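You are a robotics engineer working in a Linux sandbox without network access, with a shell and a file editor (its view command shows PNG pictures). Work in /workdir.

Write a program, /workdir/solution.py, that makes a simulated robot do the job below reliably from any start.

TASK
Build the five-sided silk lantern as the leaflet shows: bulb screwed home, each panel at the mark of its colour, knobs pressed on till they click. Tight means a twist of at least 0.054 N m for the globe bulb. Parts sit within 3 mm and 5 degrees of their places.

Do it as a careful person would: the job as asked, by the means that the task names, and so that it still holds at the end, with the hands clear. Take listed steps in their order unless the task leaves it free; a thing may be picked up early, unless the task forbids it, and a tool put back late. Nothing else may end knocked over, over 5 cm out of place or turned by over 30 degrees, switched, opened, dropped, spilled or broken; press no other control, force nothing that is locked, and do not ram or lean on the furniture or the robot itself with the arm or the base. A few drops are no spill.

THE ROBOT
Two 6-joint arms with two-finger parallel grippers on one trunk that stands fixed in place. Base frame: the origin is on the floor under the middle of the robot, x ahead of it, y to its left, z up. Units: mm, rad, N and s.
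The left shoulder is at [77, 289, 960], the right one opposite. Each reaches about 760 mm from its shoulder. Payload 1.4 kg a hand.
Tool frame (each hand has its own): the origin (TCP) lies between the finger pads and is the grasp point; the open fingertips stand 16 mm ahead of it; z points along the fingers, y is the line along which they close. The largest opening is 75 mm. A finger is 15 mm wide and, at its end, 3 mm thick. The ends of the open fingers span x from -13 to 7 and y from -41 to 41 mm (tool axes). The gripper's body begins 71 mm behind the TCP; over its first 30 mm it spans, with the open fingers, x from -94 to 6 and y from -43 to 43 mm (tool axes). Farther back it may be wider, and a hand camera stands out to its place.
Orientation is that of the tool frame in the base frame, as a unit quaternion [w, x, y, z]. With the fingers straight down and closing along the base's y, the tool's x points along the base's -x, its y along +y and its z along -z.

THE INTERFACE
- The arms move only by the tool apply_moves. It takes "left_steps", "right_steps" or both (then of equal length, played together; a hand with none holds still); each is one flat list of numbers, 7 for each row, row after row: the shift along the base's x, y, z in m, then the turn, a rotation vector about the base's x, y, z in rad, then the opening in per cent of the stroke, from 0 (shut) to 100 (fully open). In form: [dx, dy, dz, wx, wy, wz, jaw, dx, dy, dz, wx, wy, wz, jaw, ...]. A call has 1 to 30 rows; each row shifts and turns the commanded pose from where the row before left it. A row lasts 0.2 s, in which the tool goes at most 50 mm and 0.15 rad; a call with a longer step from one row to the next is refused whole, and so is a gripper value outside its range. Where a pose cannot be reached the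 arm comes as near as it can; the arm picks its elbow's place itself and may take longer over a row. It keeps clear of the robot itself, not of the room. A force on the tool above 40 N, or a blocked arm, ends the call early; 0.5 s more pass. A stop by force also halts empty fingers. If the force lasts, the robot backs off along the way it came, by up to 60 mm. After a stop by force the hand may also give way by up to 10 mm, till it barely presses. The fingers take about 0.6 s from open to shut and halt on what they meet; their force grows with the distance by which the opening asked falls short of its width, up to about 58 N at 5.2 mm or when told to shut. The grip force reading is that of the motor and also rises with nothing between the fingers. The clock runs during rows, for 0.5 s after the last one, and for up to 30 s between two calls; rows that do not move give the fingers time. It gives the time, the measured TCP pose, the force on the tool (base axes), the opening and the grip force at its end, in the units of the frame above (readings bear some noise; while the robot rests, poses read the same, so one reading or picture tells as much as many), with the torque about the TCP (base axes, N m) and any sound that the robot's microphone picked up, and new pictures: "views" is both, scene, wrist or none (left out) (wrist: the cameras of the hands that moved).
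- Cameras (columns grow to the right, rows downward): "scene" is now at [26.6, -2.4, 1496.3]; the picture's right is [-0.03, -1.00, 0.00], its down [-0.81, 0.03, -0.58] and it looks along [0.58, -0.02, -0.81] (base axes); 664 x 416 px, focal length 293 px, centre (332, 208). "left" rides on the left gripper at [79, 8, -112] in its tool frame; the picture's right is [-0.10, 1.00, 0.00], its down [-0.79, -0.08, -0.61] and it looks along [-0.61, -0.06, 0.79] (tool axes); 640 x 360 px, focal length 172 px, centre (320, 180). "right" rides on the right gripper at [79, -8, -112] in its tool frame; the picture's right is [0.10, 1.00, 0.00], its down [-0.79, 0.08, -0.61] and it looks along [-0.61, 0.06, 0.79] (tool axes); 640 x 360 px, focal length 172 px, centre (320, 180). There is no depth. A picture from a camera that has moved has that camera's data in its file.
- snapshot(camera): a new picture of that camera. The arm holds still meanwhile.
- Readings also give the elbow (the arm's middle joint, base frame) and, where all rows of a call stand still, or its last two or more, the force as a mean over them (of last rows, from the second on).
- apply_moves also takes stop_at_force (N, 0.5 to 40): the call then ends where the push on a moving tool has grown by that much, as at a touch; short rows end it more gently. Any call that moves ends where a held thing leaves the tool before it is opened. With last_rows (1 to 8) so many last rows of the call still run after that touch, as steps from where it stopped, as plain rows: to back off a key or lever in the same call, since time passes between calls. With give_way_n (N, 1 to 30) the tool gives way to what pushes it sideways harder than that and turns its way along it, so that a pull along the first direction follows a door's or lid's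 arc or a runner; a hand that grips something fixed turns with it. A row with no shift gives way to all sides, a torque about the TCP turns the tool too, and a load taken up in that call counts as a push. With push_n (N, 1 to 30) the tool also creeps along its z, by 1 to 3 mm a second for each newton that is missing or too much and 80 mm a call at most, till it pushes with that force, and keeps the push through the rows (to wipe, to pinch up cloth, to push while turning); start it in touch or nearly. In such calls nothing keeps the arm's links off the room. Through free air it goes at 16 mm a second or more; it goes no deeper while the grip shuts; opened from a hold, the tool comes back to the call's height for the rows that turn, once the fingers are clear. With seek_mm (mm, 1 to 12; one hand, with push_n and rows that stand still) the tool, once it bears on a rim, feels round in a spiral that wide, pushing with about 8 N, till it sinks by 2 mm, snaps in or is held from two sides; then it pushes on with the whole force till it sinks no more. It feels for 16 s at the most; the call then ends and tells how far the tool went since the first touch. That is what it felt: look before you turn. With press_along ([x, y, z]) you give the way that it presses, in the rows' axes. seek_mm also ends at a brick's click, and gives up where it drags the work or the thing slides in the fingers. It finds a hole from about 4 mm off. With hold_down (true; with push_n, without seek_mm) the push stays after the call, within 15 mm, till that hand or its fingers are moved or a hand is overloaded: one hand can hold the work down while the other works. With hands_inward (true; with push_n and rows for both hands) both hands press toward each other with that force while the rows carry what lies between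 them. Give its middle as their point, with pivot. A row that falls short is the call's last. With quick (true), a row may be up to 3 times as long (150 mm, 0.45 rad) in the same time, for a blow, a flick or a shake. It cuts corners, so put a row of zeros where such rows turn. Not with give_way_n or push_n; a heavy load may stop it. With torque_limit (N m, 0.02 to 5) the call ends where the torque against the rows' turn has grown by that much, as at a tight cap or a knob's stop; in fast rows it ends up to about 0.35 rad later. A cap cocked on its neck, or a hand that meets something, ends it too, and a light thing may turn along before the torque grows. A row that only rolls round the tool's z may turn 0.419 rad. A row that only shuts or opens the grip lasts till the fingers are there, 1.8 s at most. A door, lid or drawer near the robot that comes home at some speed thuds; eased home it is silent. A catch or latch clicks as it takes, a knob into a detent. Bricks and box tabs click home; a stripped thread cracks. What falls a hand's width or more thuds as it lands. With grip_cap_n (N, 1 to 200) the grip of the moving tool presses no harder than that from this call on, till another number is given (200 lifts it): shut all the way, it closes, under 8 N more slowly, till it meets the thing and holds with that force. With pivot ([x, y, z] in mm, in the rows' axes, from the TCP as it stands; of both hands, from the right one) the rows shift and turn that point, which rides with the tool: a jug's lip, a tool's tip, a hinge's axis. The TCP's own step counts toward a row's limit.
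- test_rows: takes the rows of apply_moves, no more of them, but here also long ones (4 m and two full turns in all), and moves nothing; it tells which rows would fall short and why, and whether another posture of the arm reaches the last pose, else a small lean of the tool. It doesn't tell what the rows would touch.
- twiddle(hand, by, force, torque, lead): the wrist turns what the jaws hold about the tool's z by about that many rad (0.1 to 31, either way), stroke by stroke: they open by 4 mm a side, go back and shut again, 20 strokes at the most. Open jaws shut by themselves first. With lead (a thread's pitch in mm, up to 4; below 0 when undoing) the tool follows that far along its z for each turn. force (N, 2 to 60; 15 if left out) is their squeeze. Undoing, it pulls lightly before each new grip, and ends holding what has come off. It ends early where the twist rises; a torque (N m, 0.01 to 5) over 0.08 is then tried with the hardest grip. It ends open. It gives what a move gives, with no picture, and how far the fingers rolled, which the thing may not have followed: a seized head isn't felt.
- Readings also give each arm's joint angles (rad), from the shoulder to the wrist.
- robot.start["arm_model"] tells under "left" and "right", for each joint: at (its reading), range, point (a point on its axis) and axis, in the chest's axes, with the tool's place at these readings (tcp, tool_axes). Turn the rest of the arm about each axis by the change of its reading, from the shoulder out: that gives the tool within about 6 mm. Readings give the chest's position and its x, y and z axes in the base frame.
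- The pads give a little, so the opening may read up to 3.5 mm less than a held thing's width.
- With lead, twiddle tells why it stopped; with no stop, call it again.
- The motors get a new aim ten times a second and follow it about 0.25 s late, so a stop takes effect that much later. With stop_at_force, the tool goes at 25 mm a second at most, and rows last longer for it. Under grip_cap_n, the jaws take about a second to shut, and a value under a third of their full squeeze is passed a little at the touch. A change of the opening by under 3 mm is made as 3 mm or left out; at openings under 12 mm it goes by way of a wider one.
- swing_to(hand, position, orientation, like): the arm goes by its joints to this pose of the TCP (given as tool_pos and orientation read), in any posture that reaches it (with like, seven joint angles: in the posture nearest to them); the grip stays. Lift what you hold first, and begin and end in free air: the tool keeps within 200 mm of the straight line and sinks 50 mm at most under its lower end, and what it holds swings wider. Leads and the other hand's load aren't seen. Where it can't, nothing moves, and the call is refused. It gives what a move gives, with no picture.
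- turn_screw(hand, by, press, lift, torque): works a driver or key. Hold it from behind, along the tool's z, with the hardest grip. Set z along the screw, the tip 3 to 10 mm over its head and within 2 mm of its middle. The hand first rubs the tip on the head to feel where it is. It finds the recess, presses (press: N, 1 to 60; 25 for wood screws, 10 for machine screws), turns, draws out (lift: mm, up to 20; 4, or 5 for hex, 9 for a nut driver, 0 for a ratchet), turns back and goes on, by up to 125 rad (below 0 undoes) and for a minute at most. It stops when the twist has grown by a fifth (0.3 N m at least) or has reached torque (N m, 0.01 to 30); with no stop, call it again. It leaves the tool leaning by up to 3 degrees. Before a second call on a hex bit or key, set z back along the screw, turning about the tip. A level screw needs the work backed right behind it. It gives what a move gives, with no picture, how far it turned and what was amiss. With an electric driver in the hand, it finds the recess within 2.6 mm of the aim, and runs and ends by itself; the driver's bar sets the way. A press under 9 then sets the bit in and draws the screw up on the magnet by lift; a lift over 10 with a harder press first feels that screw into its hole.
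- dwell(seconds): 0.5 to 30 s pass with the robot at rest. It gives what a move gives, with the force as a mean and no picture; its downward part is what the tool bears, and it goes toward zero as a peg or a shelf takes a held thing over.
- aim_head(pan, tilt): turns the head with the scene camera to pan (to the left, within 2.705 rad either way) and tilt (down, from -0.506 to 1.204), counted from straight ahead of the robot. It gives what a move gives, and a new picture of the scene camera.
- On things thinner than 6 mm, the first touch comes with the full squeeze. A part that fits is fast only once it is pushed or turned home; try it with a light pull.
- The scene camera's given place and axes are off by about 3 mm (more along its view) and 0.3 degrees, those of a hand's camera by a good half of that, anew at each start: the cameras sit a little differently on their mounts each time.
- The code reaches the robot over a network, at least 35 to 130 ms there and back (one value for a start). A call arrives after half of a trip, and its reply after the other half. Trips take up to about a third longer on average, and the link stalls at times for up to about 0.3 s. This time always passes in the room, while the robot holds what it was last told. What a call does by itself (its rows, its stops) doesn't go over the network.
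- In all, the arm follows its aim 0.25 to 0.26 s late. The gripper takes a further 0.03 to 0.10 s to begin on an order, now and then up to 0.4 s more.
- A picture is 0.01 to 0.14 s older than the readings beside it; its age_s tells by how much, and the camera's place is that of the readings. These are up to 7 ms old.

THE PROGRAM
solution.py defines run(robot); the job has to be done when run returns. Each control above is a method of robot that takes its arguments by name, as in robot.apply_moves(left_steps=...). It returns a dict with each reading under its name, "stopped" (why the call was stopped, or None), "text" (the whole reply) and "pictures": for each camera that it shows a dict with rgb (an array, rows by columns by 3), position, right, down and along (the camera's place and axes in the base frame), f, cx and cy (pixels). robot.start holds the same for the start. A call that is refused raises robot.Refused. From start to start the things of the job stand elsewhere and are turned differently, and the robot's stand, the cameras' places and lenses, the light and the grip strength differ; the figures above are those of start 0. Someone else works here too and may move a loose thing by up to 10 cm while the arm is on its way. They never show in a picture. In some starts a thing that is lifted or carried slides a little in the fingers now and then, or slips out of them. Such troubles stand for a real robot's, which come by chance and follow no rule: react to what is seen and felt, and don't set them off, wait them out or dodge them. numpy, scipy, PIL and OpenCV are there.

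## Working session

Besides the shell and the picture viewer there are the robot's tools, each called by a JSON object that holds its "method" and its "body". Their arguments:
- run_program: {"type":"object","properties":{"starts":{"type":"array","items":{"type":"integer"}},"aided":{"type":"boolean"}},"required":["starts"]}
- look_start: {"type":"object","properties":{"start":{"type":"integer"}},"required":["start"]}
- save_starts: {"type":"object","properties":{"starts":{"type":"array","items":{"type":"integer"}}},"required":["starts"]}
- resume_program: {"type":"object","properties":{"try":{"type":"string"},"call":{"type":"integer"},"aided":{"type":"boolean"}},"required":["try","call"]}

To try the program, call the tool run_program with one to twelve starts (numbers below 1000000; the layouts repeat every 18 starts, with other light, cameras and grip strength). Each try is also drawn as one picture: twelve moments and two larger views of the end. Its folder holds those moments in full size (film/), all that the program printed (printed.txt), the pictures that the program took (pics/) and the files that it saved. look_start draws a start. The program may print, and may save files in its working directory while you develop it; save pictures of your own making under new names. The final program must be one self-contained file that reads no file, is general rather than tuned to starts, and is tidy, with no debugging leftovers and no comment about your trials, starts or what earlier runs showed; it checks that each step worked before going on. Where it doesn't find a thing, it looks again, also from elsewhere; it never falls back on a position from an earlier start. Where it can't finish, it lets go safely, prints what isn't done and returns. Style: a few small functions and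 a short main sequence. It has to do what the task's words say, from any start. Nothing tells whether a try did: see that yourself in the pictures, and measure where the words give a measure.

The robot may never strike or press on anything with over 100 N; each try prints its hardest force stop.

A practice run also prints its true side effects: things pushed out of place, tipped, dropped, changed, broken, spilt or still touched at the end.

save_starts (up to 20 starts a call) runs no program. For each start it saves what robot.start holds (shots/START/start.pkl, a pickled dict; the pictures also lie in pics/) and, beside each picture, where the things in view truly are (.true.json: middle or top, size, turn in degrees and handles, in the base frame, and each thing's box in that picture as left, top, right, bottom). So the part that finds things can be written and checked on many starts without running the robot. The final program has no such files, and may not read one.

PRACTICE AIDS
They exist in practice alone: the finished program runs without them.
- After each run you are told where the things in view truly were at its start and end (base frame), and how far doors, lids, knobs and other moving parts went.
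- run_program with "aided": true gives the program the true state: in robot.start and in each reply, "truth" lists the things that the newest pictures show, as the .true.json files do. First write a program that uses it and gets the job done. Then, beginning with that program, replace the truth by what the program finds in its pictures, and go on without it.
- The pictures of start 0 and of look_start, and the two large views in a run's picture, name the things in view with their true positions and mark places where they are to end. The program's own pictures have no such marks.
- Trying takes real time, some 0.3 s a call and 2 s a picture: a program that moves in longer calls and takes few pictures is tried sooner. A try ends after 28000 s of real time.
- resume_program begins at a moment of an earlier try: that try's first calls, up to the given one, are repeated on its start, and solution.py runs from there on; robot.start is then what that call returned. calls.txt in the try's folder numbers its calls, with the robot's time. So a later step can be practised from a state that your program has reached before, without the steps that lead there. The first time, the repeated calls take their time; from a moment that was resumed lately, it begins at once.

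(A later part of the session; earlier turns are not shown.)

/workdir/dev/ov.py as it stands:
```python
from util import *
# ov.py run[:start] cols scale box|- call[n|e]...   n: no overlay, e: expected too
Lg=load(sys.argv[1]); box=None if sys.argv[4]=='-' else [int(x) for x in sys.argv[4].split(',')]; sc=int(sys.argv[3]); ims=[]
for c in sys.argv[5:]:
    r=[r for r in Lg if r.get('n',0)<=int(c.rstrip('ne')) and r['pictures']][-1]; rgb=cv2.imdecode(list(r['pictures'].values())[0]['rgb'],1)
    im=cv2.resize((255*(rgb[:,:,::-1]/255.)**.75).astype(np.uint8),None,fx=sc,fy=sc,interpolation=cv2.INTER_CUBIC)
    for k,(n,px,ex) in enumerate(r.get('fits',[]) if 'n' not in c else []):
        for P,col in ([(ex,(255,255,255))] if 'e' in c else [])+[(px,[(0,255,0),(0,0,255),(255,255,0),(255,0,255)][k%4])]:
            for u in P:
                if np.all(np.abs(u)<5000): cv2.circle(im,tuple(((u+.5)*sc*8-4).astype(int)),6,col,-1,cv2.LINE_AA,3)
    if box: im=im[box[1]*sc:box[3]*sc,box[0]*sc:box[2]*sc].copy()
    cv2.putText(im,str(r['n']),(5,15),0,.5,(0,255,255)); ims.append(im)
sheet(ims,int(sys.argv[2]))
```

{"method": "run_program", "body": {"starts": [1,4,17,0,13,14,15,16], "aided": true}}

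```text
start 1: the program ran to its end; ended at 1468 s after 808 calls; force stops 0; side effects: none; picture: runs/045_start1/film.png
truly, at the start (base frame, mm): lantern base middle [378.0, -112.0, 770.0], turned 84.0 degrees; grooved post middle [456.0, -280.0, 816.0], turned 172.0 degrees; blue silk panel middle [306.0, -347.0, 801.0], turned 12.0 degrees; grooved post middle [449.0, -324.0, 816.0], turned 172.0 degrees; red silk panel middle [322.0, -422.0, 801.0], turned 12.0 degrees; grooved post middle [442.0, -369.0, 816.0], turned 172.0 degrees; yellow silk panel middle [299.0, -316.0, 801.0], turned 12.0 degrees; grooved post middle [436.0, -413.0, 816.0], turned 172.0 degrees; green silk panel middle [314.0, -387.0, 801.0], turned 12.0 degrees; grooved post middle [429.0, -458.0, 816.0], turned 172.0 degrees; purple silk panel middle [329.0, -453.0, 801.0], turned 12.0 degrees; five-sided crown ring middle [386.0, 137.0, 745.0], turned -102.0 degrees; globe bulb middle [391.0, 316.0, 756.0], turned 115.0 degrees; brass ball knob middle [189.0, -122.0, 750.0], turned -76.0 degrees; brass ball knob middle [241.0, 152.0, 750.0], turned -52.0 degrees; brass ball knob middle [236.0, 61.0, 750.0], turned -118.0 degrees
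truly, at the end (base frame, mm): lantern base middle [397.0, -145.0, 770.0], turned 13.0 degrees; grooved post middle [461.0, -117.0, 832.0], turned 32.0 degrees; blue silk panel middle [355.0, -117.0, 829.0], turned 49.0 degrees; grooved post middle [454.0, -201.0, 832.0], turned -40.0 degrees; red silk panel middle [349.0, -184.0, 829.0], turned -58.0 degrees; grooved post middle [383.0, -85.0, 832.0], turned 103.0 degrees; yellow silk panel middle [413.0, -212.0, 829.0], turned 13.0 degrees; grooved post middle [372.0, -221.0, 832.0], turned -112.0 degrees; green silk panel middle [457.0, -159.0, 829.0], turned 86.0 degrees; grooved post middle [327.0, -149.0, 832.0], turned 176.0 degrees; purple silk panel middle [422.0, -101.0, 829.0], turned -23.0 degrees; five-sided crown ring middle [406.0, -160.0, 890.0], turned -131.0 degrees; globe bulb middle [399.0, -155.0, 818.0], turned 96.0 degrees; brass ball knob middle [189.0, -122.0, 750.0], turned -76.0 degrees; brass ball knob middle [372.0, -221.0, 905.0], turned -116.0 degrees; brass ball knob middle [454.0, -201.0, 905.0], turned 57.0 degrees
Trying again, as a side of the base is out of reach
609   [apply_moves]  heard: snap
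645   [apply_moves]  heard: snap
690   [apply_moves]  heard: snap
736   [apply_moves]  heard: snap
Trying again, as no grasp takes the knob to its place
Trying again, as no grasp takes the knob to its place
Trying again, as no grasp takes the knob to its place
Trying again, as the knob is nowhere to be seen
Trying again, as no grasp takes the knob to its place
Trying again, as no grasp takes the knob to its place
Trying again, as no grasp takes the knob to its place
Giving up, as no grasp takes the knob to its place. Not done: pressing on the knobs.

start 4: the program ran to its end; ended at 849 s after 497 calls; force stops 0; side effects: none; picture: runs/045_start4/film.png
truly, at the start (base frame, mm): lantern base middle [488.0, 45.0, 770.0], turned -84.0 degrees; grooved post middle [559.0, -179.0, 816.0], turned -177.0 degrees; blue silk panel middle [408.0, -182.0, 801.0], turned 27.0 degrees; grooved post middle [561.0, -224.0, 816.0], turned -177.0 degrees; red silk panel middle [443.0, -250.0, 801.0], turned 27.0 degrees; grooved post middle [563.0, -269.0, 816.0], turned -177.0 degrees; yellow silk panel middle [394.0, -154.0, 801.0], turned 27.0 degrees; grooved post middle [565.0, -314.0, 816.0], turned -177.0 degrees; green silk panel middle [427.0, -218.0, 801.0], turned 27.0 degrees; grooved post middle [567.0, -359.0, 816.0], turned -177.0 degrees; purple silk panel middle [458.0, -278.0, 801.0], turned 27.0 degrees; five-sided crown ring middle [523.0, 287.0, 745.0], turned 94.0 degrees; globe bulb middle [499.0, 422.0, 756.0], turned -120.0 degrees; brass ball knob middle [323.0, 63.0, 750.0], turned -137.0 degrees; brass ball knob middle [334.0, 126.0, 750.0], turned 153.0 degrees; brass ball knob middle [299.0, 185.0, 750.0], turned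 -99.0 degrees
truly, at the end (base frame, mm): lantern base middle [431.0, 9.0, 770.0], turned -56.0 degrees; grooved post middle [483.0, 43.0, 832.0], turned 34.0 degrees; blue silk panel middle [443.0, 57.0, 829.0], turned -20.0 degrees; grooved post middle [403.0, 72.0, 832.0], turned 106.0 degrees; red silk panel middle [443.0, -250.0, 801.0], turned 28.0 degrees; grooved post middle [479.0, -42.0, 832.0], turned -39.0 degrees; yellow silk panel middle [374.0, -29.0, 829.0], turned 124.0 degrees; grooved post middle [351.0, 6.0, 832.0], turned 177.0 degrees; green silk panel middle [427.0, -218.0, 801.0], turned 28.0 degrees; grooved post middle [398.0, -65.0, 832.0], turned -110.0 degrees; purple silk panel middle [458.0, -278.0, 801.0], turned 28.0 degrees; five-sided crown ring middle [523.0, 287.0, 745.0], turned 94.0 degrees; globe bulb middle [423.0, 3.0, 818.0], turned 94.0 degrees; brass ball knob middle [323.0, 63.0, 750.0], turned -137.0 degrees; brass ball knob middle [334.0, 126.0, 750.0], turned 153.0 degrees; brass ball knob middle [299.0, 185.0, 750.0], turned -99.0 degrees
Trying again, as the blue panel has turned in the fingers
Trying again, as no grasp takes the blue panel to its place
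Trying again, as no grasp takes the blue panel to its place
Trying again, as no grasp takes the blue panel to its place
Trying again, as no grasp takes the blue panel to its place
Trying again, as no grasp takes the blue panel to its place
Trying again, as no grasp takes the blue panel to its place
Giving up, as no grasp takes the blue panel to its place. Not done: setting the panels, setting the ring, pressing on the knobs.

start 17: the program ran to its end; ended at 1255 s after 643 calls; force stops 0; side effects: none; picture: runs/045_start17/film.png
truly, at the start (base frame, mm): lantern base middle [460.0, 6.0, 770.0], turned -178.0 degrees; grooved post middle [563.0, -144.0, 816.0], turned 180.0 degrees; blue silk panel middle [446.0, -180.0, 801.0], turned -23.0 degrees; grooved post middle [563.0, -189.0, 816.0], turned 180.0 degrees; red silk panel middle [416.0, -250.0, 801.0], turned -23.0 degrees; grooved post middle [563.0, -234.0, 816.0], turned 180.0 degrees; yellow silk panel middle [459.0, -151.0, 801.0], turned -23.0 degrees; grooved post middle [562.0, -279.0, 816.0], turned 180.0 degrees; green silk panel middle [430.0, -217.0, 801.0], turned -23.0 degrees; grooved post middle [562.0, -324.0, 816.0], turned 180.0 degrees; purple silk panel middle [404.0, -279.0, 801.0], turned -23.0 degrees; five-sided crown ring middle [564.0, 280.0, 745.0], turned -90.0 degrees; globe bulb middle [579.0, 412.0, 756.0], turned -108.0 degrees; brass ball knob middle [432.0, 248.0, 750.0], turned 71.0 degrees; brass ball knob middle [416.0, 164.0, 750.0], turned 169.0 degrees; brass ball knob middle [359.0, 193.0, 750.0], turned 0.0 degrees
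truly, at the end (base frame, mm): lantern base middle [435.0, -13.0, 770.0], turned 145.0 degrees; grooved post middle [509.0, 19.0, 832.0], turned 20.0 degrees; blue silk panel middle [442.0, -63.0, 829.0], turned 1.0 degrees; grooved post middle [439.0, 68.0, 832.0], turned 91.0 degrees; red silk panel middle [496.0, -21.0, 829.0], turned 73.0 degrees; grooved post middle [484.0, -62.0, 832.0], turned -53.0 degrees; yellow silk panel middle [474.0, 43.0, 829.0], turned -34.0 degrees; grooved post middle [371.0, 16.0, 832.0], turned 163.0 degrees; green silk panel middle [405.0, 41.0, 829.0], turned 38.0 degrees; grooved post middle [400.0, -64.0, 832.0], turned -126.0 degrees; purple silk panel middle [386.0, -24.0, 829.0], turned 110.0 degrees; five-sided crown ring middle [564.0, 284.0, 745.0], turned -90.0 degrees; globe bulb middle [440.0, -5.0, 818.0], turned -156.0 degrees; brass ball knob middle [432.0, 248.0, 750.0], turned 71.0 degrees; brass ball knob middle [416.0, 164.0, 750.0], turned 169.0 degrees; brass ball knob middle [359.0, 193.0, 750.0], turned 0.0 degrees
Trying again, as the base is not where it was
Trying again, as the base is not where it was
Trying again, as the base is not where it was
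Trying again, as the base is not where it was
Trying again, as the base is not where it was
Trying again, as the base is not where it was
Trying again, as the base is not where it was
Giving up, as the base is not where it was. Not done: setting the ring, pressing on the knobs.

start 0: the program ran to its end; ended at 1300 s after 789 calls; force stops 0; side effects: none; picture: runs/045_start0/film.png
truly, at the start (base frame, mm): lantern base middle [547.0, -46.0, 770.0], turned -94.0 degrees; grooved post middle [610.0, -222.0, 816.0], turned 175.0 degrees; blue silk panel middle [437.0, -288.0, 801.0], turned -10.0 degrees; grooved post middle [606.0, -267.0, 816.0], turned 175.0 degrees; red silk panel middle [424.0, -364.0, 801.0], turned -10.0 degrees; grooved post middle [603.0, -312.0, 816.0], turned 175.0 degrees; yellow silk panel middle [443.0, -257.0, 801.0], turned -10.0 degrees; grooved post middle [599.0, -357.0, 816.0], turned 175.0 degrees; green silk panel middle [430.0, -328.0, 801.0], turned -10.0 degrees; grooved post middle [595.0, -402.0, 816.0], turned 175.0 degrees; purple silk panel middle [418.0, -395.0, 801.0], turned -10.0 degrees; five-sided crown ring middle [580.0, 177.0, 745.0], turned -89.0 degrees; globe bulb middle [564.0, 357.0, 756.0], turned 150.0 degrees; brass ball knob middle [360.0, 29.0, 750.0], turned -43.0 degrees; brass ball knob middle [457.0, 170.0, 750.0], turned -114.0 degrees; brass ball knob middle [379.0, 136.0, 750.0], turned -147.0 degrees
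truly, at the end (base frame, mm): lantern base middle [442.0, -82.0, 770.0], turned -71.0 degrees; grooved post middle [501.0, -61.0, 832.0], turned 19.0 degrees; blue silk panel middle [466.0, -37.0, 829.0], turned -34.0 degrees; grooved post middle [431.0, -13.0, 832.0], turned 92.0 degrees; red silk panel middle [398.0, -39.0, 829.0], turned 37.0 degrees; grooved post middle [477.0, -143.0, 832.0], turned -53.0 degrees; yellow silk panel middle [378.0, -106.0, 829.0], turned 110.0 degrees; grooved post middle [364.0, -65.0, 832.0], turned 163.0 degrees; green silk panel middle [435.0, -144.0, 829.0], turned 2.0 degrees; grooved post middle [392.0, -145.0, 832.0], turned -125.0 degrees; purple silk panel middle [489.0, -102.0, 829.0], turned 73.0 degrees; five-sided crown ring middle [439.0, -92.0, 890.0], turned -143.0 degrees; globe bulb middle [433.0, -85.0, 818.0], turned 107.0 degrees; brass ball knob middle [502.0, -61.0, 905.0], turned 15.0 degrees; brass ball knob middle [392.0, -145.0, 905.0], turned -158.0 degrees; brass ball knob middle [477.0, -143.0, 905.0], turned -163.0 degrees
Trying again, as a side of the base is out of reach
620   [apply_moves]  heard: snap
657   [apply_moves]  heard: snap
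695   [apply_moves]  heard: snap
740   [apply_moves]  heard: snap
785   [apply_moves]  heard: snap
The lantern is built.

start 13: the program ran to its end; ended at 1186 s after 589 calls; force stops 0; side effects: none; picture: runs/045_start13/film.png
truly, at the start (base frame, mm): lantern base middle [329.0, -149.0, 770.0], turned 167.0 degrees; grooved post middle [411.0, -312.0, 816.0], turned -171.0 degrees; blue silk panel middle [292.0, -348.0, 801.0], turned -16.0 degrees; grooved post middle [418.0, -356.0, 816.0], turned -171.0 degrees; red silk panel middle [271.0, -422.0, 801.0], turned -16.0 degrees; grooved post middle [425.0, -401.0, 816.0], turned -171.0 degrees; yellow silk panel middle [301.0, -318.0, 801.0], turned -16.0 degrees; grooved post middle [432.0, -445.0, 816.0], turned -171.0 degrees; green silk panel middle [281.0, -388.0, 801.0], turned -16.0 degrees; grooved post middle [439.0, -490.0, 816.0], turned -171.0 degrees; purple silk panel middle [263.0, -452.0, 801.0], turned -16.0 degrees; five-sided crown ring middle [406.0, 133.0, 745.0], turned -104.0 degrees; globe bulb middle [308.0, 312.0, 756.0], turned 84.0 degrees; brass ball knob middle [275.0, 65.0, 750.0], turned -86.0 degrees; brass ball knob middle [258.0, 18.0, 750.0], turned 178.0 degrees; brass ball knob middle [228.0, 93.0, 750.0], turned -87.0 degrees
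truly, at the end (base frame, mm): lantern base middle [329.0, -146.0, 770.0], turned 167.0 degrees; grooved post middle [386.0, -89.0, 832.0], turned 41.0 degrees; blue silk panel middle [354.0, -191.0, 829.0], turned 23.0 degrees; grooved post middle [394.0, -173.0, 832.0], turned -30.0 degrees; red silk panel middle [390.0, -132.0, 829.0], turned 95.0 degrees; grooved post middle [303.0, -70.0, 832.0], turned 114.0 degrees; yellow silk panel middle [344.0, -79.0, 829.0], turned -13.0 degrees; grooved post middle [316.0, -207.0, 832.0], turned -103.0 degrees; green silk panel middle [281.0, -107.0, 829.0], turned 59.0 degrees; grooved post middle [260.0, -143.0, 832.0], turned -175.0 degrees; purple silk panel middle [288.0, -176.0, 829.0], turned -49.0 degrees; five-sided crown ring middle [408.0, 129.0, 745.0], turned -104.0 degrees; globe bulb middle [332.0, -136.0, 818.0], turned 75.0 degrees; brass ball knob middle [275.0, 65.0, 750.0], turned -86.0 degrees; brass ball knob middle [258.0, 18.0, 750.0], turned 178.0 degrees; brass ball knob middle [228.0, 93.0, 750.0], turned -87.0 degrees
Trying again, as the bulb has turned in the fingers
Trying again, as the bulb has turned in the fingers
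Trying again, as the base is not where it was
Trying again, as the base is not where it was
Trying again, as the base is not where it was
Trying again, as the base is not where it was
Trying again, as the base is not where it was
Trying again, as the base is not where it was
Trying again, as the base is not where it was
Giving up, as the base is not where it was. Not done: setting the ring, pressing on the knobs.

start 14: the program ran to its end; ended at 1313 s after 767 calls; force stops 0; side effects: none; picture: runs/045_start14/film.png
truly, at the start (base frame, mm): lantern base middle [431.0, -105.0, 770.0], turned -94.0 degrees; grooved post middle [471.0, -295.0, 816.0], turned -171.0 degrees; blue silk panel middle [335.0, -298.0, 801.0], turned 4.0 degrees; grooved post middle [478.0, -339.0, 816.0], turned -171.0 degrees; red silk panel middle [340.0, -375.0, 801.0], turned 4.0 degrees; grooved post middle [485.0, -383.0, 816.0], turned -171.0 degrees; yellow silk panel middle [333.0, -267.0, 801.0], turned 4.0 degrees; grooved post middle [492.0, -428.0, 816.0], turned -171.0 degrees; green silk panel middle [338.0, -339.0, 801.0], turned 4.0 degrees; grooved post middle [499.0, -472.0, 816.0], turned -171.0 degrees; purple silk panel middle [342.0, -406.0, 801.0], turned 4.0 degrees; five-sided crown ring middle [456.0, 196.0, 745.0], turned -86.0 degrees; globe bulb middle [316.0, 399.0, 756.0], turned 156.0 degrees; brass ball knob middle [290.0, 62.0, 750.0], turned 74.0 degrees; brass ball knob middle [239.0, 60.0, 750.0], turned -66.0 degrees; brass ball knob middle [321.0, 119.0, 750.0], turned 175.0 degrees
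truly, at the end (base frame, mm): lantern base middle [356.0, -125.0, 770.0], turned -122.0 degrees; grooved post middle [403.0, -73.0, 832.0], turned 41.0 degrees; blue silk panel middle [405.0, -115.0, 829.0], turned 94.0 degrees; grooved post middle [409.0, -158.0, 832.0], turned -32.0 degrees; red silk panel middle [361.0, -63.0, 829.0], turned -14.0 degrees; grooved post middle [321.0, -53.0, 832.0], turned 112.0 degrees; yellow silk panel middle [298.0, -89.0, 829.0], turned 58.0 degrees; grooved post middle [330.0, -189.0, 832.0], turned -104.0 degrees; green silk panel middle [302.0, -157.0, 829.0], turned -50.0 degrees; grooved post middle [275.0, -124.0, 832.0], turned -176.0 degrees; purple silk panel middle [369.0, -174.0, 829.0], turned 22.0 degrees; five-sided crown ring middle [354.0, -114.0, 890.0], turned -50.0 degrees; globe bulb middle [347.0, -120.0, 818.0], turned 116.0 degrees; brass ball knob middle [392.0, -30.0, 749.0], turned -22.0 degrees; brass ball knob middle [409.0, -158.0, 905.0], turned -131.0 degrees; brass ball knob middle [330.0, -189.0, 905.0], turned 141.0 degrees
544   [apply_moves]  heard: snap
584   [apply_moves]  heard: snap
626   [apply_moves]  heard: snap
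647   [apply_moves] stopped in row 6 (right hand): the held thing left the tool; the commanded pose is now the measured one heard: thud stopped in row 6 (right hand): the held thing left the tool; the
Trying again, as the right arm was stopped: stopped in row 6 (right hand): the held thing left the tool; the commanded pose is now the measured one
Trying again, as the knob is not where it was
698   [apply_moves]  heard: snap
Trying again, as no grasp takes the knob to its place
Trying again, as no grasp takes the knob to its place
Trying again, as no grasp takes the knob to its place
Trying again, as the knob is not where it was
Trying again, as the knob is nowhere to be seen
Trying again, as no grasp takes the knob to its place
Trying again, as no grasp takes the knob to its place
Giving up, as no grasp takes the knob to its place. Not done: pressing on the knobs.

start 15: the program ran to its end; ended at 1222 s after 765 calls; force stops 0; side effects: none; picture: runs/045_start15/film.png
truly, at the start (base frame, mm): lantern base middle [383.0, -8.0, 770.0], turned 81.0 degrees; grooved post middle [435.0, -200.0, 816.0], turned -172.0 degrees; blue silk panel middle [316.0, -267.0, 801.0], turned 10.0 degrees; grooved post middle [441.0, -245.0, 816.0], turned -172.0 degrees; red silk panel middle [330.0, -343.0, 801.0], turned 10.0 degrees; grooved post middle [447.0, -289.0, 816.0], turned -172.0 degrees; yellow silk panel middle [310.0, -236.0, 801.0], turned 10.0 degrees; grooved post middle [453.0, -334.0, 816.0], turned -172.0 degrees; green silk panel middle [323.0, -307.0, 801.0], turned 10.0 degrees; grooved post middle [460.0, -378.0, 816.0], turned -172.0 degrees; purple silk panel middle [335.0, -373.0, 801.0], turned 10.0 degrees; five-sided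 crown ring middle [420.0, 219.0, 745.0], turned -90.0 degrees; globe bulb middle [415.0, 377.0, 756.0], turned -130.0 degrees; brass ball knob middle [292.0, 208.0, 750.0], turned -14.0 degrees; brass ball knob middle [195.0, 78.0, 750.0], turned -81.0 degrees; brass ball knob middle [297.0, 260.0, 750.0], turned -126.0 degrees
truly, at the end (base frame, mm): lantern base middle [315.0, -78.0, 770.0], turned 84.0 degrees; grooved post middle [388.0, -42.0, 832.0], turned 30.0 degrees; blue silk panel middle [275.0, -107.0, 829.0], turned 121.0 degrees; grooved post middle [310.0, -8.0, 832.0], turned 102.0 degrees; red silk panel middle [339.0, -135.0, 829.0], turned 12.0 degrees; grooved post middle [379.0, -126.0, 832.0], turned -42.0 degrees; yellow silk panel middle [384.0, -84.0, 829.0], turned 84.0 degrees; grooved post middle [254.0, -71.0, 832.0], turned 175.0 degrees; green silk panel middle [348.0, -25.0, 829.0], turned -24.0 degrees; grooved post middle [297.0, -144.0, 832.0], turned -114.0 degrees; purple silk panel middle [282.0, -39.0, 829.0], turned 48.0 degrees; five-sided crown ring middle [332.0, -84.0, 890.0], turned -132.0 degrees; globe bulb middle [325.0, -79.0, 818.0], turned 106.0 degrees; brass ball knob middle [388.0, -42.0, 905.0], turned 30.0 degrees; brass ball knob middle [297.0, -144.0, 905.0], turned -174.0 degrees; brass ball knob middle [254.0, -71.0, 905.0], turned -23.0 degrees
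589   [apply_moves]  heard: snap
617   [apply_moves]  heard: snap
658   [apply_moves]  heard: snap
696   [apply_moves]  heard: snap
761   [apply_moves]  heard: snap
The lantern is built.

start 16: the program ran to its end; ended at 2690 s after 1943 calls; force stops 0; side effects: none; picture: runs/045_start16/film.png
truly, at the start (base frame, mm): lantern base middle [426.0, -31.0, 770.0], turned -88.0 degrees; grooved post middle [545.0, -253.0, 816.0], turned -177.0 degrees; blue silk panel middle [369.0, -272.0, 801.0], turned 6.0 degrees; grooved post middle [547.0, -298.0, 816.0], turned -177.0 degrees; red silk panel middle [377.0, -348.0, 801.0], turned 6.0 degrees; grooved post middle [550.0, -343.0, 816.0], turned -177.0 degrees; yellow silk panel middle [366.0, -240.0, 801.0], turned 6.0 degrees; grooved post middle [552.0, -388.0, 816.0], turned -177.0 degrees; green silk panel middle [373.0, -312.0, 801.0], turned 6.0 degrees; grooved post middle [554.0, -433.0, 816.0], turned -177.0 degrees; purple silk panel middle [381.0, -379.0, 801.0], turned 6.0 degrees; five-sided crown ring middle [512.0, 179.0, 745.0], turned -89.0 degrees; globe bulb middle [548.0, 346.0, 756.0], turned 94.0 degrees; brass ball knob middle [370.0, 132.0, 750.0], turned -56.0 degrees; brass ball knob middle [390.0, 190.0, 750.0], turned 63.0 degrees; brass ball knob middle [328.0, 142.0, 750.0], turned 79.0 degrees
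truly, at the end (base frame, mm): lantern base middle [393.0, -89.0, 770.0], turned -74.0 degrees; grooved post middle [453.0, -72.0, 832.0], turned 16.0 degrees; blue silk panel middle [419.0, -46.0, 829.0], turned -38.0 degrees; grooved post middle [386.0, -20.0, 832.0], turned 88.0 degrees; red silk panel middle [351.0, -44.0, 829.0], turned 34.0 degrees; grooved post middle [424.0, -152.0, 832.0], turned -56.0 degrees; yellow silk panel middle [327.0, -108.0, 829.0], turned 106.0 degrees; grooved post middle [316.0, -67.0, 832.0], turned 160.0 degrees; green silk panel middle [381.0, -150.0, 829.0], turned -2.0 degrees; grooved post middle [339.0, -149.0, 832.0], turned -126.0 degrees; purple silk panel middle [439.0, -112.0, 829.0], turned 70.0 degrees; five-sided crown ring middle [389.0, -99.0, 890.0], turned -146.0 degrees; globe bulb middle [384.0, -92.0, 818.0], turned 75.0 degrees; brass ball knob middle [424.0, -152.0, 905.0], turned -91.0 degrees; brass ball knob middle [339.0, -149.0, 905.0], turned -61.0 degrees; brass ball knob middle [453.0, -72.0, 905.0], turned 28.0 degrees
305   [apply_moves] stopped in row 6 (right hand): the held thing left the tool; the commanded pose is now the measured one stopped in row 6 (right hand): the held thing left the tool; the commanded p
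Trying again, as the right arm was stopped: stopped in row 6 (right hand): the held thing left the tool; the commanded pose is now the measured one
Trying again, as the post does not go in
Trying again, as the post does not go in
Trying again, as the post does not go in
Trying again, as the post does not go in
Trying again, as the post does not go in
1735   [apply_moves]  heard: snap
1777   [apply_moves]  heard: snap
Trying again, as the knob is not where it was
1824   [apply_moves]  heard: snap
1893   [apply_moves]  heard: snap
1939   [apply_moves]  heard: snap
The lantern is built.
```

```bash
cd /workdir/runs; for s in 13 17; do echo == $s; awk '/TAKE ring/{f=1} f{print}' 045_start$s/say.txt | cut -c1-170 | head -24; done; grep -h "work place\|slid off\|size_up\|screw " 045_start*/say.txt
```

```text
== 13
463 TAKE ring right cost 0.3 lean 10 10 [397.3 133.7 740.0]
466     r see ring 276/0.78 [1.8 2.6 9.3 0.5 0.1 0.1] 
472     r see ring 271/0.96 [-1.7 1.3 -0.0 -0.1 0.1 0.2] 
478   gripped 34.0 [2.2 0.0 -1.5 0.0 -0.0 0.0] F [-2.1 -1.1 4.6]
480     r held ring 249/0.89 [-0.6 0.7 -0.2 -0.2 -0.4 -0.1] 
482     r see base 89/0.44 [3.7 -2.3 -4.3 -0.3 0.2 -0.0] 
482     r held ring 254/0.91 [-0.1 -0.1 -0.0 -0.1 0.1 -0.1] 
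487    glide [1.5 1.4 19.9 0.4 -0.2 -0.1] F [-0.3 0.2 0.9] o 34.0
488     r see base 46/0.30 [-0.1 0.2 0.4 0.0 -0.0 0.0] BAD
488 SETBACK the base is not where it was ['set_ring', 'build_in', 'bring', 'put', 'enter', 'take_aim', 'sight']
490    glide [2.5 1.3 19.2 0.3 -0.3 -0.0] F [-0.1 0.1 -1.0] o 34.0
492   spot base [330.4 -138.5 739.7] 0.18
493     r held ring 249/0.89 [-0.1 -0.0 0.1 0.1 0.2 0.2] 
493    aimed [148.9 376.2 82.8 -10.9 5.5 -131.7] F [1.6 -1.1 -1.6] o 34.0
495     r see base 83/0.43 [-0.4 0.9 0.0 0.1 0.1 -0.1] 
495     r held ring 253/0.90 [0.1 0.0 0.0 -0.1 -0.1 -0.2] 
495    aimed [4.9 0.4 41.5 -0.5 -0.6 -0.1] F [-0.9 -0.4 -0.6] o 34.0
498    settle [0.3 -1.6 42.8 -0.8 0.5 0.1] F [-0.1 -0.7 -0.2] o 34.0
499    glide [1.8 2.4 19.3 0.6 -0.1 -0.0] F [0.2 -0.6 0.3] o 34.0
500     r see base 50/0.33 [-0.2 -0.9 0.3 0.0 -0.0 -0.2] BAD
500 SETBACK the base is not where it was ['set_ring', 'build_in', 'bring', 'put', 'enter', 'take_aim', 'sight']
502    glide [3.0 1.8 19.2 0.5 -0.6 0.1] F [0.4 -0.2 -2.8] o 34.0
504   spot base [330.3 -138.5 739.7] 0.20
505     r held ring 247/0.88 [-0.1 -0.0 -0.0 0.0 0.1 0.2] 
== 17
538 TAKE ring left cost 0.2 lean 10 10 [555.5 280.6 740.2]
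541     l see ring 287/0.81 [0.4 2.6 1.5 1.1 0.5 -0.8] 
544     l see ring 267/0.96 [-0.5 -1.9 -0.3 0.1 0.0 -0.1] 
549   gripped 34.1 [0.5 0.0 -2.3 -0.0 0.2 0.0] F [-2.3 0.3 3.0]
551     l held ring 248/0.89 [-0.8 -0.6 0.5 0.1 0.1 0.0] 
553     l see base 128/0.55 [3.7 -0.1 3.5 -0.1 -0.2 -0.4] 
553     l held ring 225/0.80 [-0.1 -0.0 0.1 -0.1 0.1 -0.1] 
555    glide [2.7 3.8 21.2 0.5 -0.1 -0.0] F [-0.6 0.4 -0.0] o 34.1
556     l see base 37/0.24 [-0.8 -2.4 0.8 -0.1 -0.1 -0.3] BAD
556 SETBACK the base is not where it was ['set_ring', 'build_in', 'bring', 'put', 'enter', 'take_aim', 'sight']
558    glide [2.6 3.3 18.7 0.6 -0.4 -0.0] F [1.4 1.2 -0.6] o 34.1
560   spot base [440.1 -4.0 740.1] 0.16
561     l held ring 211/0.76 [0.2 0.0 0.4 -0.2 -0.6 0.1] 
561    aimed [539.5 204.5 85.0 -3.7 12.7 142.2] F [0.9 -1.2 0.0] o 34.1
563     l see base 86/0.46 [0.2 -0.3 2.3 -0.1 -0.0 -0.3] 
563     l held ring 223/0.80 [-0.1 -0.1 -0.4 0.2 0.5 -0.0] 
563    aimed [-0.4 7.6 37.5 0.8 -0.8 0.3] F [1.0 2.0 -2.3] o 34.1
564    settle [-0.2 -0.6 38.0 0.1 -0.2 -0.1] F [0.0 0.4 -0.1] o 34.1
565    glide [3.6 1.9 18.1 0.5 -0.8 0.1] F [-1.5 -2.2 0.2] o 34.1
566     l see base 33/0.22 [-0.3 -0.8 1.1 -0.0 -0.0 0.0] BAD
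566 SETBACK the base is not where it was ['set_ring', 'build_in', 'bring', 'put', 'enter', 'take_aim', 'sight']
568    glide [3.0 2.5 18.7 0.5 -0.6 0.0] F [0.6 -0.5 -1.4] o 34.1
570   spot base [440.1 -4.0 740.1] 0.15
571     l held ring 207/0.74 [0.1 0.0 0.4 -0.2 -0.6 0.1] 
14   work place [432.0 -76.0 740.0] [-106.4 -34.0 -0.4 0.0 0.0 18.5] [0.9 inf 0.4 0.4 0.5]
34   work place [432.0 -92.0 740.0] [-6.5 -20.8 -0.0 -0.0 -0.0 4.3] [2.3 1.7 0.6 0.6 0.9]
56   slid off by [2.7 8.5 -0.0 0.0 -0.0 0.1] [2.4 2.0 0.6 0.6 1.1]
59   size_up [0.8 2.4 -0.0 -0.0 -0.0 -2.1]
100   screw right 10 80
14   work place [424.0 -156.0 740.0] [37.0 -36.3 -0.3 0.0 0.0 -89.5] [0.4 0.4 1.0 1.3 1.0]
35   work place [400.0 -164.0 740.0] [-12.9 -24.2 -0.0 -0.0 -0.0 -1.7] [0.6 0.6 1.2 1.3 0.7]
55   slid off by [-0.5 3.7 -0.0 0.0 0.0 0.3] [0.6 0.6 1.3 1.3 0.8]
58   size_up [-1.0 2.6 -0.0 -0.0 -0.0 -3.8]
98   screw right 0 80
14   work place [328.0 -132.0 740.0] [-1.1 8.7 0.4 0.0 -0.0 -0.5] [0.5 0.4 0.4 1.1 1.3]
33   slid off by [0.9 -5.5 -0.0 -0.2 -0.2 0.1] [0.5 0.4 0.4 1.3 1.3]
36   size_up [-0.6 1.2 -0.0 -0.0 -0.0 1.1]
95   screw right 0 80
14   work place [352.0 -116.0 740.0] [-79.2 -15.9 0.9 0.0 -0.0 -26.9] [0.3 0.6 0.9 0.4 0.3]
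37   slid off by [6.7 0.9 -0.0 -0.0 -0.1 -0.9] [0.3 0.6 0.9 0.4 0.3]
40   size_up [-11.2 -1.3 -0.1 -0.0 -0.0 -4.5]
79   screw right 0 80
14   work place [328.0 -84.0 740.0] [-72.8 -76.2 -0.0 -0.0 -0.0 3.1] [0.4 0.5 0.6 0.3 0.3]
37   slid off by [5.4 8.0 -0.0 0.0 -0.0 0.8] [0.4 0.5 0.6 0.3 0.3]
40   size_up [-2.7 1.4 -0.0 0.0 -0.1 -0.7]
73   screw right 0 80
14   work place [384.0 -100.0 740.0] [-36.8 -66.2 -0.4 -0.0 -0.0 13.8] [0.4 1.1 0.3 0.3 0.4]
31   slid off by [4.9 5.1 0.0 -0.0 0.0 0.1] [0.4 1.6 0.3 0.3 0.4]
34   size_up [-18.3 45.1 0.1 -0.0 0.0 64.9]
70   screw right 0 80
14   work place [432.0 -4.0 740.0] [-26.1 -20.8 -0.2 0.0 0.0 -32.9] [1.5 0.4 0.4 0.8 0.7]
40   slid off by [7.3 -1.7 0.0 -0.0 -0.1 -3.6] [1.5 0.4 0.4 0.8 0.6]
42   size_up [-3.2 0.3 -0.0 0.1 -0.1 2.7]
79   screw right 10 80
14   work place [400.0 -12.0 740.0] [-79.1 -56.3 -0.1 0.0 -0.0 24.7] [0.7 1.5 0.4 0.4 0.5]
39   slid off by [23.5 15.5 0.0 0.1 -0.1 2.6] [1.5 1.8 0.4 0.4 0.8]
41   size_up [-8.2 -9.9 0.1 0.2 0.0 -7.7]
72   screw right 10 80
```

```bash
cd /workdir/dev; python ov.py 45:13 2 2 120,20,520,340 488 488n; cp ../tmp/a.png ../tmp/b.png; python ov.py 45:17 2 2 120,20,520,340 556 556n; cd ../runs; grep -h -A3 "glide" 04[025]_start*/say.txt | grep -B1 "held ring" | grep "see base" | awk '{print $5}' | tr '\n' ' '
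```

```text
98/0.69 90/0.60 184/0.69 101/0.72 116/0.74 136/0.69 153/0.74 132/0.59 172/0.60 188/0.66 182/0.69 189/0.60 182/0.64 179/0.62 185/0.64 198/0.64 178/0.62 190/0.67 191/0.71 173/0.67 132/0.65 143/0.63 161/0.60 107/0.47 113/0.45 183/0.62 173/0.73 135/0.60 169/0.60 198/0.69 191/0.66 165/0.79 164/0.73 
```

View /workdir/tmp/b.png

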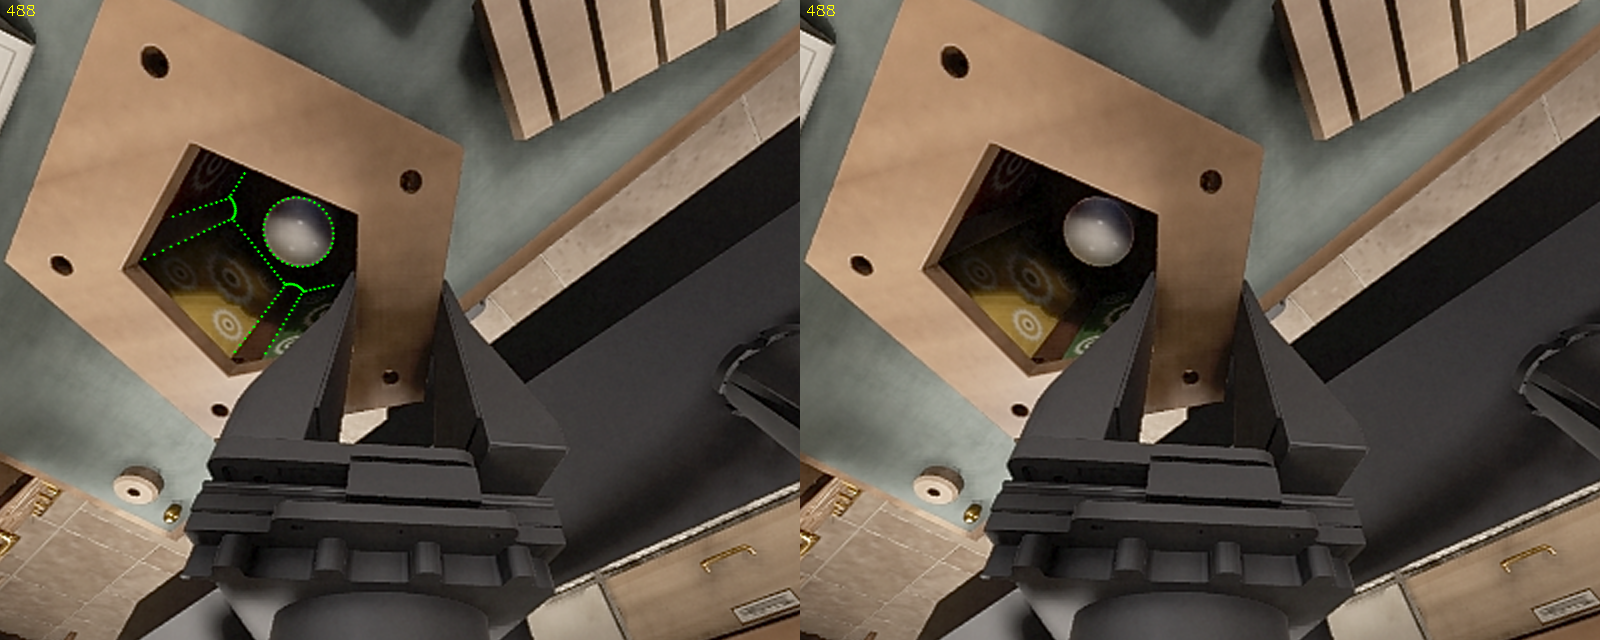

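View /workdir/tmp/a.png

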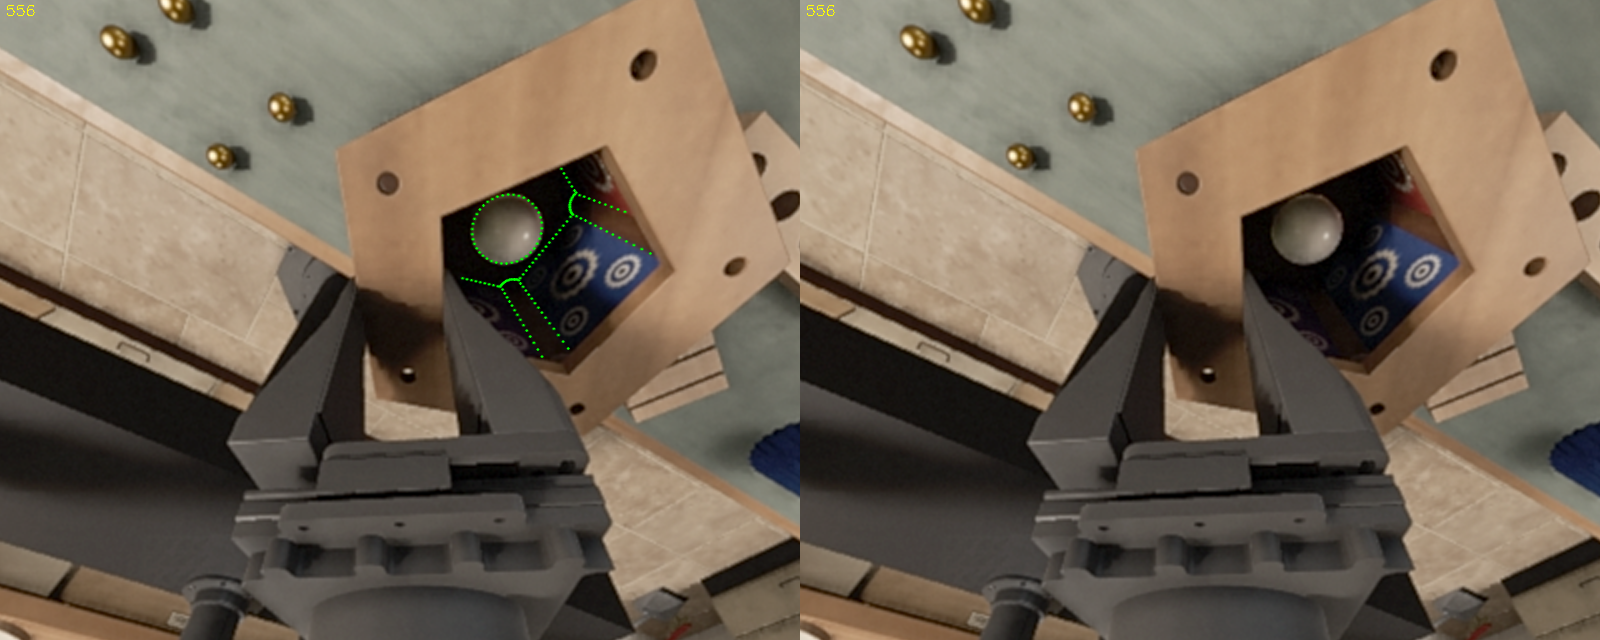

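```bash
cd /workdir/runs; grep -l "left the tool" 0[34]*/say.txt; for f in $(grep -l "left the tool" 0[34]*/say.txt); do echo == $f; grep -B4 -m1 "left the tool" $f | cut -c1-140; done; echo; awk '$1>=300' 045_start16/say.txt | grep -v "see \|held \|settle\|glide\|aimed\|dip" | cut -c1-220 | head -50
```

```text
032_start1/say.txt
036_start3/say.txt
038_start10/say.txt
040_start10/say.txt
042_start5/say.txt
045_start14/say.txt
045_start16/say.txt
== 032_start1/say.txt
62     l see bulb 36/0.67 [-0.2 -0.5 1.0 0.3 0.2 -0.0] 
62    truth bulb [-0.3 -0.2 84.0] y-85 t0;
63 CHECKPOINT s2
66     r see base 346/0.94 [2.6 -0.7 -0.0 0.2 0.0 -0.6] 
131   [apply_moves] stopped in row 5 (right hand): the held thing left the tool; the commanded pose is now the measured one stopped in row 5
== 036_start3/say.txt
26     r see base 271/0.95 [-1.0 0.2 0.4 0.1 0.2 -1.1] 
28     r see base 171/0.60 [-0.6 -0.1 0.6 -0.1 0.1 1.0] 
30     r see base 140/0.49 [-1.2 -0.7 0.5 -0.2 0.1 0.6] BAD
30 SETBACK the base is not where it was ['slide_base', 'sight']
32   [apply_moves] stopped in row 19 (right hand): the held thing left the tool; the commanded pose is now the measured one stopped in row 1
== 038_start10/say.txt
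506 TAKE knob left cost 0.6 lean 10 10 [321.0 255.0 740.3]
508     l see knob 36/0.78 [-2.4 -4.1 0.4 -0.0 0.0 -0.1] 
511     l see knob 35/0.78 [-0.5 -0.4 0.4 -0.0 0.0 -0.0] 
516   gripped 17.0 [0.3 0.0 -2.5 0.0 0.1 0.0] F [-0.3 0.5 5.4]
517   [apply_moves] stopped in row 3 (left hand): the held thing left the tool; the commanded pose is now the measured one stopped in row 3 
== 040_start10/say.txt
507     l see ring 266/0.92 [1.0 0.3 -0.8 0.6 0.2 -0.8] 
512     l see ring 269/0.94 [0.3 -1.7 0.2 -0.1 -0.0 -0.1] 
515   gripped 34.0 [-0.8 0.0 -1.7 -0.0 -0.4 -0.0] F [0.3 0.7 2.3]
517     l held ring 231/0.86 [0.3 -0.2 -0.7 0.1 0.2 0.1] 
518   [apply_moves] stopped in row 5 (left hand): the held thing left the tool; the commanded pose is now the measured one stopped in row 5 
== 042_start5/say.txt
560   table felt dz 2.0 F [0.5 0.3 -1.7]
561     l see knob 24/0.53 [1.0 0.4 0.2 -0.0 -0.1 0.0] 
563   gripped 17.9 [-0.4 0.0 -1.0 0.0 0.0 0.0] F [-1.1 0.3 0.4]
565     l held knob 34/0.81 [-0.4 0.1 0.0 -0.0 -0.0 0.0] 
566   [apply_moves] stopped in row 11 (left hand): the held thing left the tool; the commanded pose is now the measured one heard: thud stop
== 045_start14/say.txt
639   table felt dz -2.3 F [0.2 -0.6 -1.0]
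640     r see knob 25/0.56 [-1.5 -0.7 0.5 0.0 -0.0 0.0] 
644   gripped 17.6 [-0.6 0.0 -2.3 0.0 0.1 0.0] F [0.5 0.7 -0.1]
646     r held knob 29/0.69 [0.0 0.3 -0.0 -0.0 -0.0 -0.0] 
647   [apply_moves] stopped in row 6 (right hand): the held thing left the tool; the commanded pose is now the measured one heard: thud stop
== 045_start16/say.txt
296     r see post 85/0.97 [1.3 0.6 -0.0 0.3 -0.7 0.1] 
299     r see post rack 410/0.93 [-2.0 -2.4 -0.4 -0.1 0.1 -0.4] 
299     r see post 77/0.89 [0.6 0.3 -0.1 0.0 0.4 0.0] 
304   gripped 21.5 [-0.4 0.0 -1.2 -0.0 -0.2 0.0] F [-1.1 0.3 0.6]
305   [apply_moves] stopped in row 6 (right hand): the held thing left the tool; the commanded pose is now the measured one stopped in row 6

304   gripped 21.5 [-0.4 0.0 -1.2 -0.0 -0.2 0.0] F [-1.1 0.3 0.6]
309 TAKE post right cost 0.4 lean 20 20 [553.7 -434.4 758.5]
320   gripped 21.5 [1.0 0.0 -0.9 0.0 0.3 0.0] F [-2.6 0.2 0.7]
351   witness at [-209.8 -110.1 46.5] lean 30
460 SETBACK the post does not go in ['set_post', 'build_in', 'bring', 'put', 'enter']
496   witness at [-209.1 -110.1 44.2] lean 30
620 SETBACK the post does not go in ['set_post', 'build_in', 'bring', 'put', 'enter']
660   witness at [-209.9 -105.6 45.8] lean 30
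790 SETBACK the post does not go in ['set_post', 'build_in', 'bring', 'put', 'enter']
827   witness at [-212.3 -103.7 46.0] lean 30
957 SETBACK the post does not go in ['set_post', 'build_in', 'bring', 'put', 'enter']
996   witness at [-181.6 -153.9 45.9] lean 39
1128 SETBACK the post does not go in ['set_post', 'build_in', 'bring', 'put', 'enter']
1168   witness at [-214.0 -97.1 46.3] lean 30
1308    bear [2.3 -2.5 -0.4 -0.3 -0.4 -0.3] F [-0.7 -0.3 9.4] o 21.5
1309    bear [2.1 -1.7 -0.1 -0.2 -0.4 -0.4] F [-0.0 -0.4 7.1] o 21.5
1312    truth post [72.5 -0.2 92.0] y1 t0; post [22.4 68.3 92.0] y72 t0; post [22.6 -69.1 92.0] y-73 t0; post [-58.1 41.4 92.0] y144 t0; post [-58.3 -42.8 92.0] y-141 t0;
1313 CHECKPOINT s10
1313 TAKE yellow panel right cost 0.4 lean 10 10 [370.6 -242.3 746.3]
1326   gripped 3.0 [0.6 0.0 -1.2 0.0 0.6 0.0] F [-0.2 0.1 0.8]
1348    bear [0.1 3.1 -1.0 0.4 0.0 -0.1] F [1.8 -0.5 8.4] o 3.0
1349    bear [0.3 2.9 -0.7 0.4 0.0 -0.1] F [1.7 -0.2 6.9] o 3.0
1352    truth yellow [-58.8 -1.0 89.0] y90 t0;
1353 CHECKPOINT s11
1353 TAKE blue panel right cost 1.3 lean 40 40 [372.8 -274.7 746.3]
1367   gripped 3.0 [-2.4 0.0 1.9 0.0 -0.1 0.0] F [-1.1 0.3 0.2]
1409   witness at [-118.7 201.1 47.6] lean 39
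1475    bear [1.7 -3.6 0.4 -0.2 -0.7 0.2] F [-1.1 1.0 7.2] o 3.0
1476    bear [2.3 -3.3 0.9 -0.2 -0.8 0.2] F [-0.9 -0.4 3.9] o 3.0
1479    truth blue [47.0 34.2 89.0] y-54 t0; yellow [-57.9 -1.3 89.0] y90 t0;
1480 CHECKPOINT s12
1480 TAKE green panel right cost 0.3 lean 10 10 [377.8 -309.8 746.2]
1495   gripped 3.0 [0.2 0.0 -4.1 0.0 0.8 0.0] F [-0.3 0.3 1.6]
1521   witness at [-121.0 205.0 46.7] lean 49
1543    bear [-1.3 -0.2 0.9 0.1 -0.2 0.3] F [1.8 0.7 8.8] o 3.0
1544    bear [-1.0 0.0 1.1 0.2 -0.3 0.3] F [1.1 0.4 6.5] o 3.0
1547    truth blue [47.0 34.2 89.0] y-54 t0; yellow [-58.6 -0.1 89.0] y89 t0; green [-18.5 -56.3 89.0] y-18 t0;
1548 CHECKPOINT s13
1548 TAKE red panel right cost 0.3 lean 10 10 [380.8 -347.5 746.2]
1560   gripped 3.0 [0.7 0.0 -2.6 0.0 0.8 0.0] F [0.2 0.3 2.0]
1582    bear [-1.2 0.8 0.3 0.1 -0.5 -0.3] F [1.9 0.3 7.4] o 3.0
1583    bear [-0.9 1.0 0.6 0.1 -0.5 -0.3] F [1.1 0.4 5.2] o 3.0
1586    truth blue [47.0 34.2 89.0] y-54 t0; red [-17.8 54.8 89.0] y18 t0; yellow [-58.8 -1.0 89.0] y90 t0; green [-18.5 -56.3 89.0] y-17 t0;
1587 CHECKPOINT s14
1587 TAKE purple panel right cost 0.4 lean 20 20 [384.0 -385.7 746.2]
1601   gripped 3.0 [0.9 0.0 -0.6 0.0 0.8 0.0] F [-0.2 0.2 1.0]
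1629   witness at [166.4 168.0 46.5] lean 49
1650    bear [-0.6 1.4 1.0 -0.3 -0.3 0.0] F [1.3 -0.6 7.2] o 3.0
1651    bear [-0.2 0.9 1.6 -0.4 -0.4 0.0] F [1.5 -0.8 5.1] o 3.0
1654    truth blue [47.0 34.2 89.0] y-55 t0; red [-18.8 55.1 89.0] y18 t0; yellow [-57.9 -1.3 89.0] y89 t0; green [-18.2 -55.3 89.0] y-18 t0; purple [47.0 -34.5 89.0] y54 t0;
```

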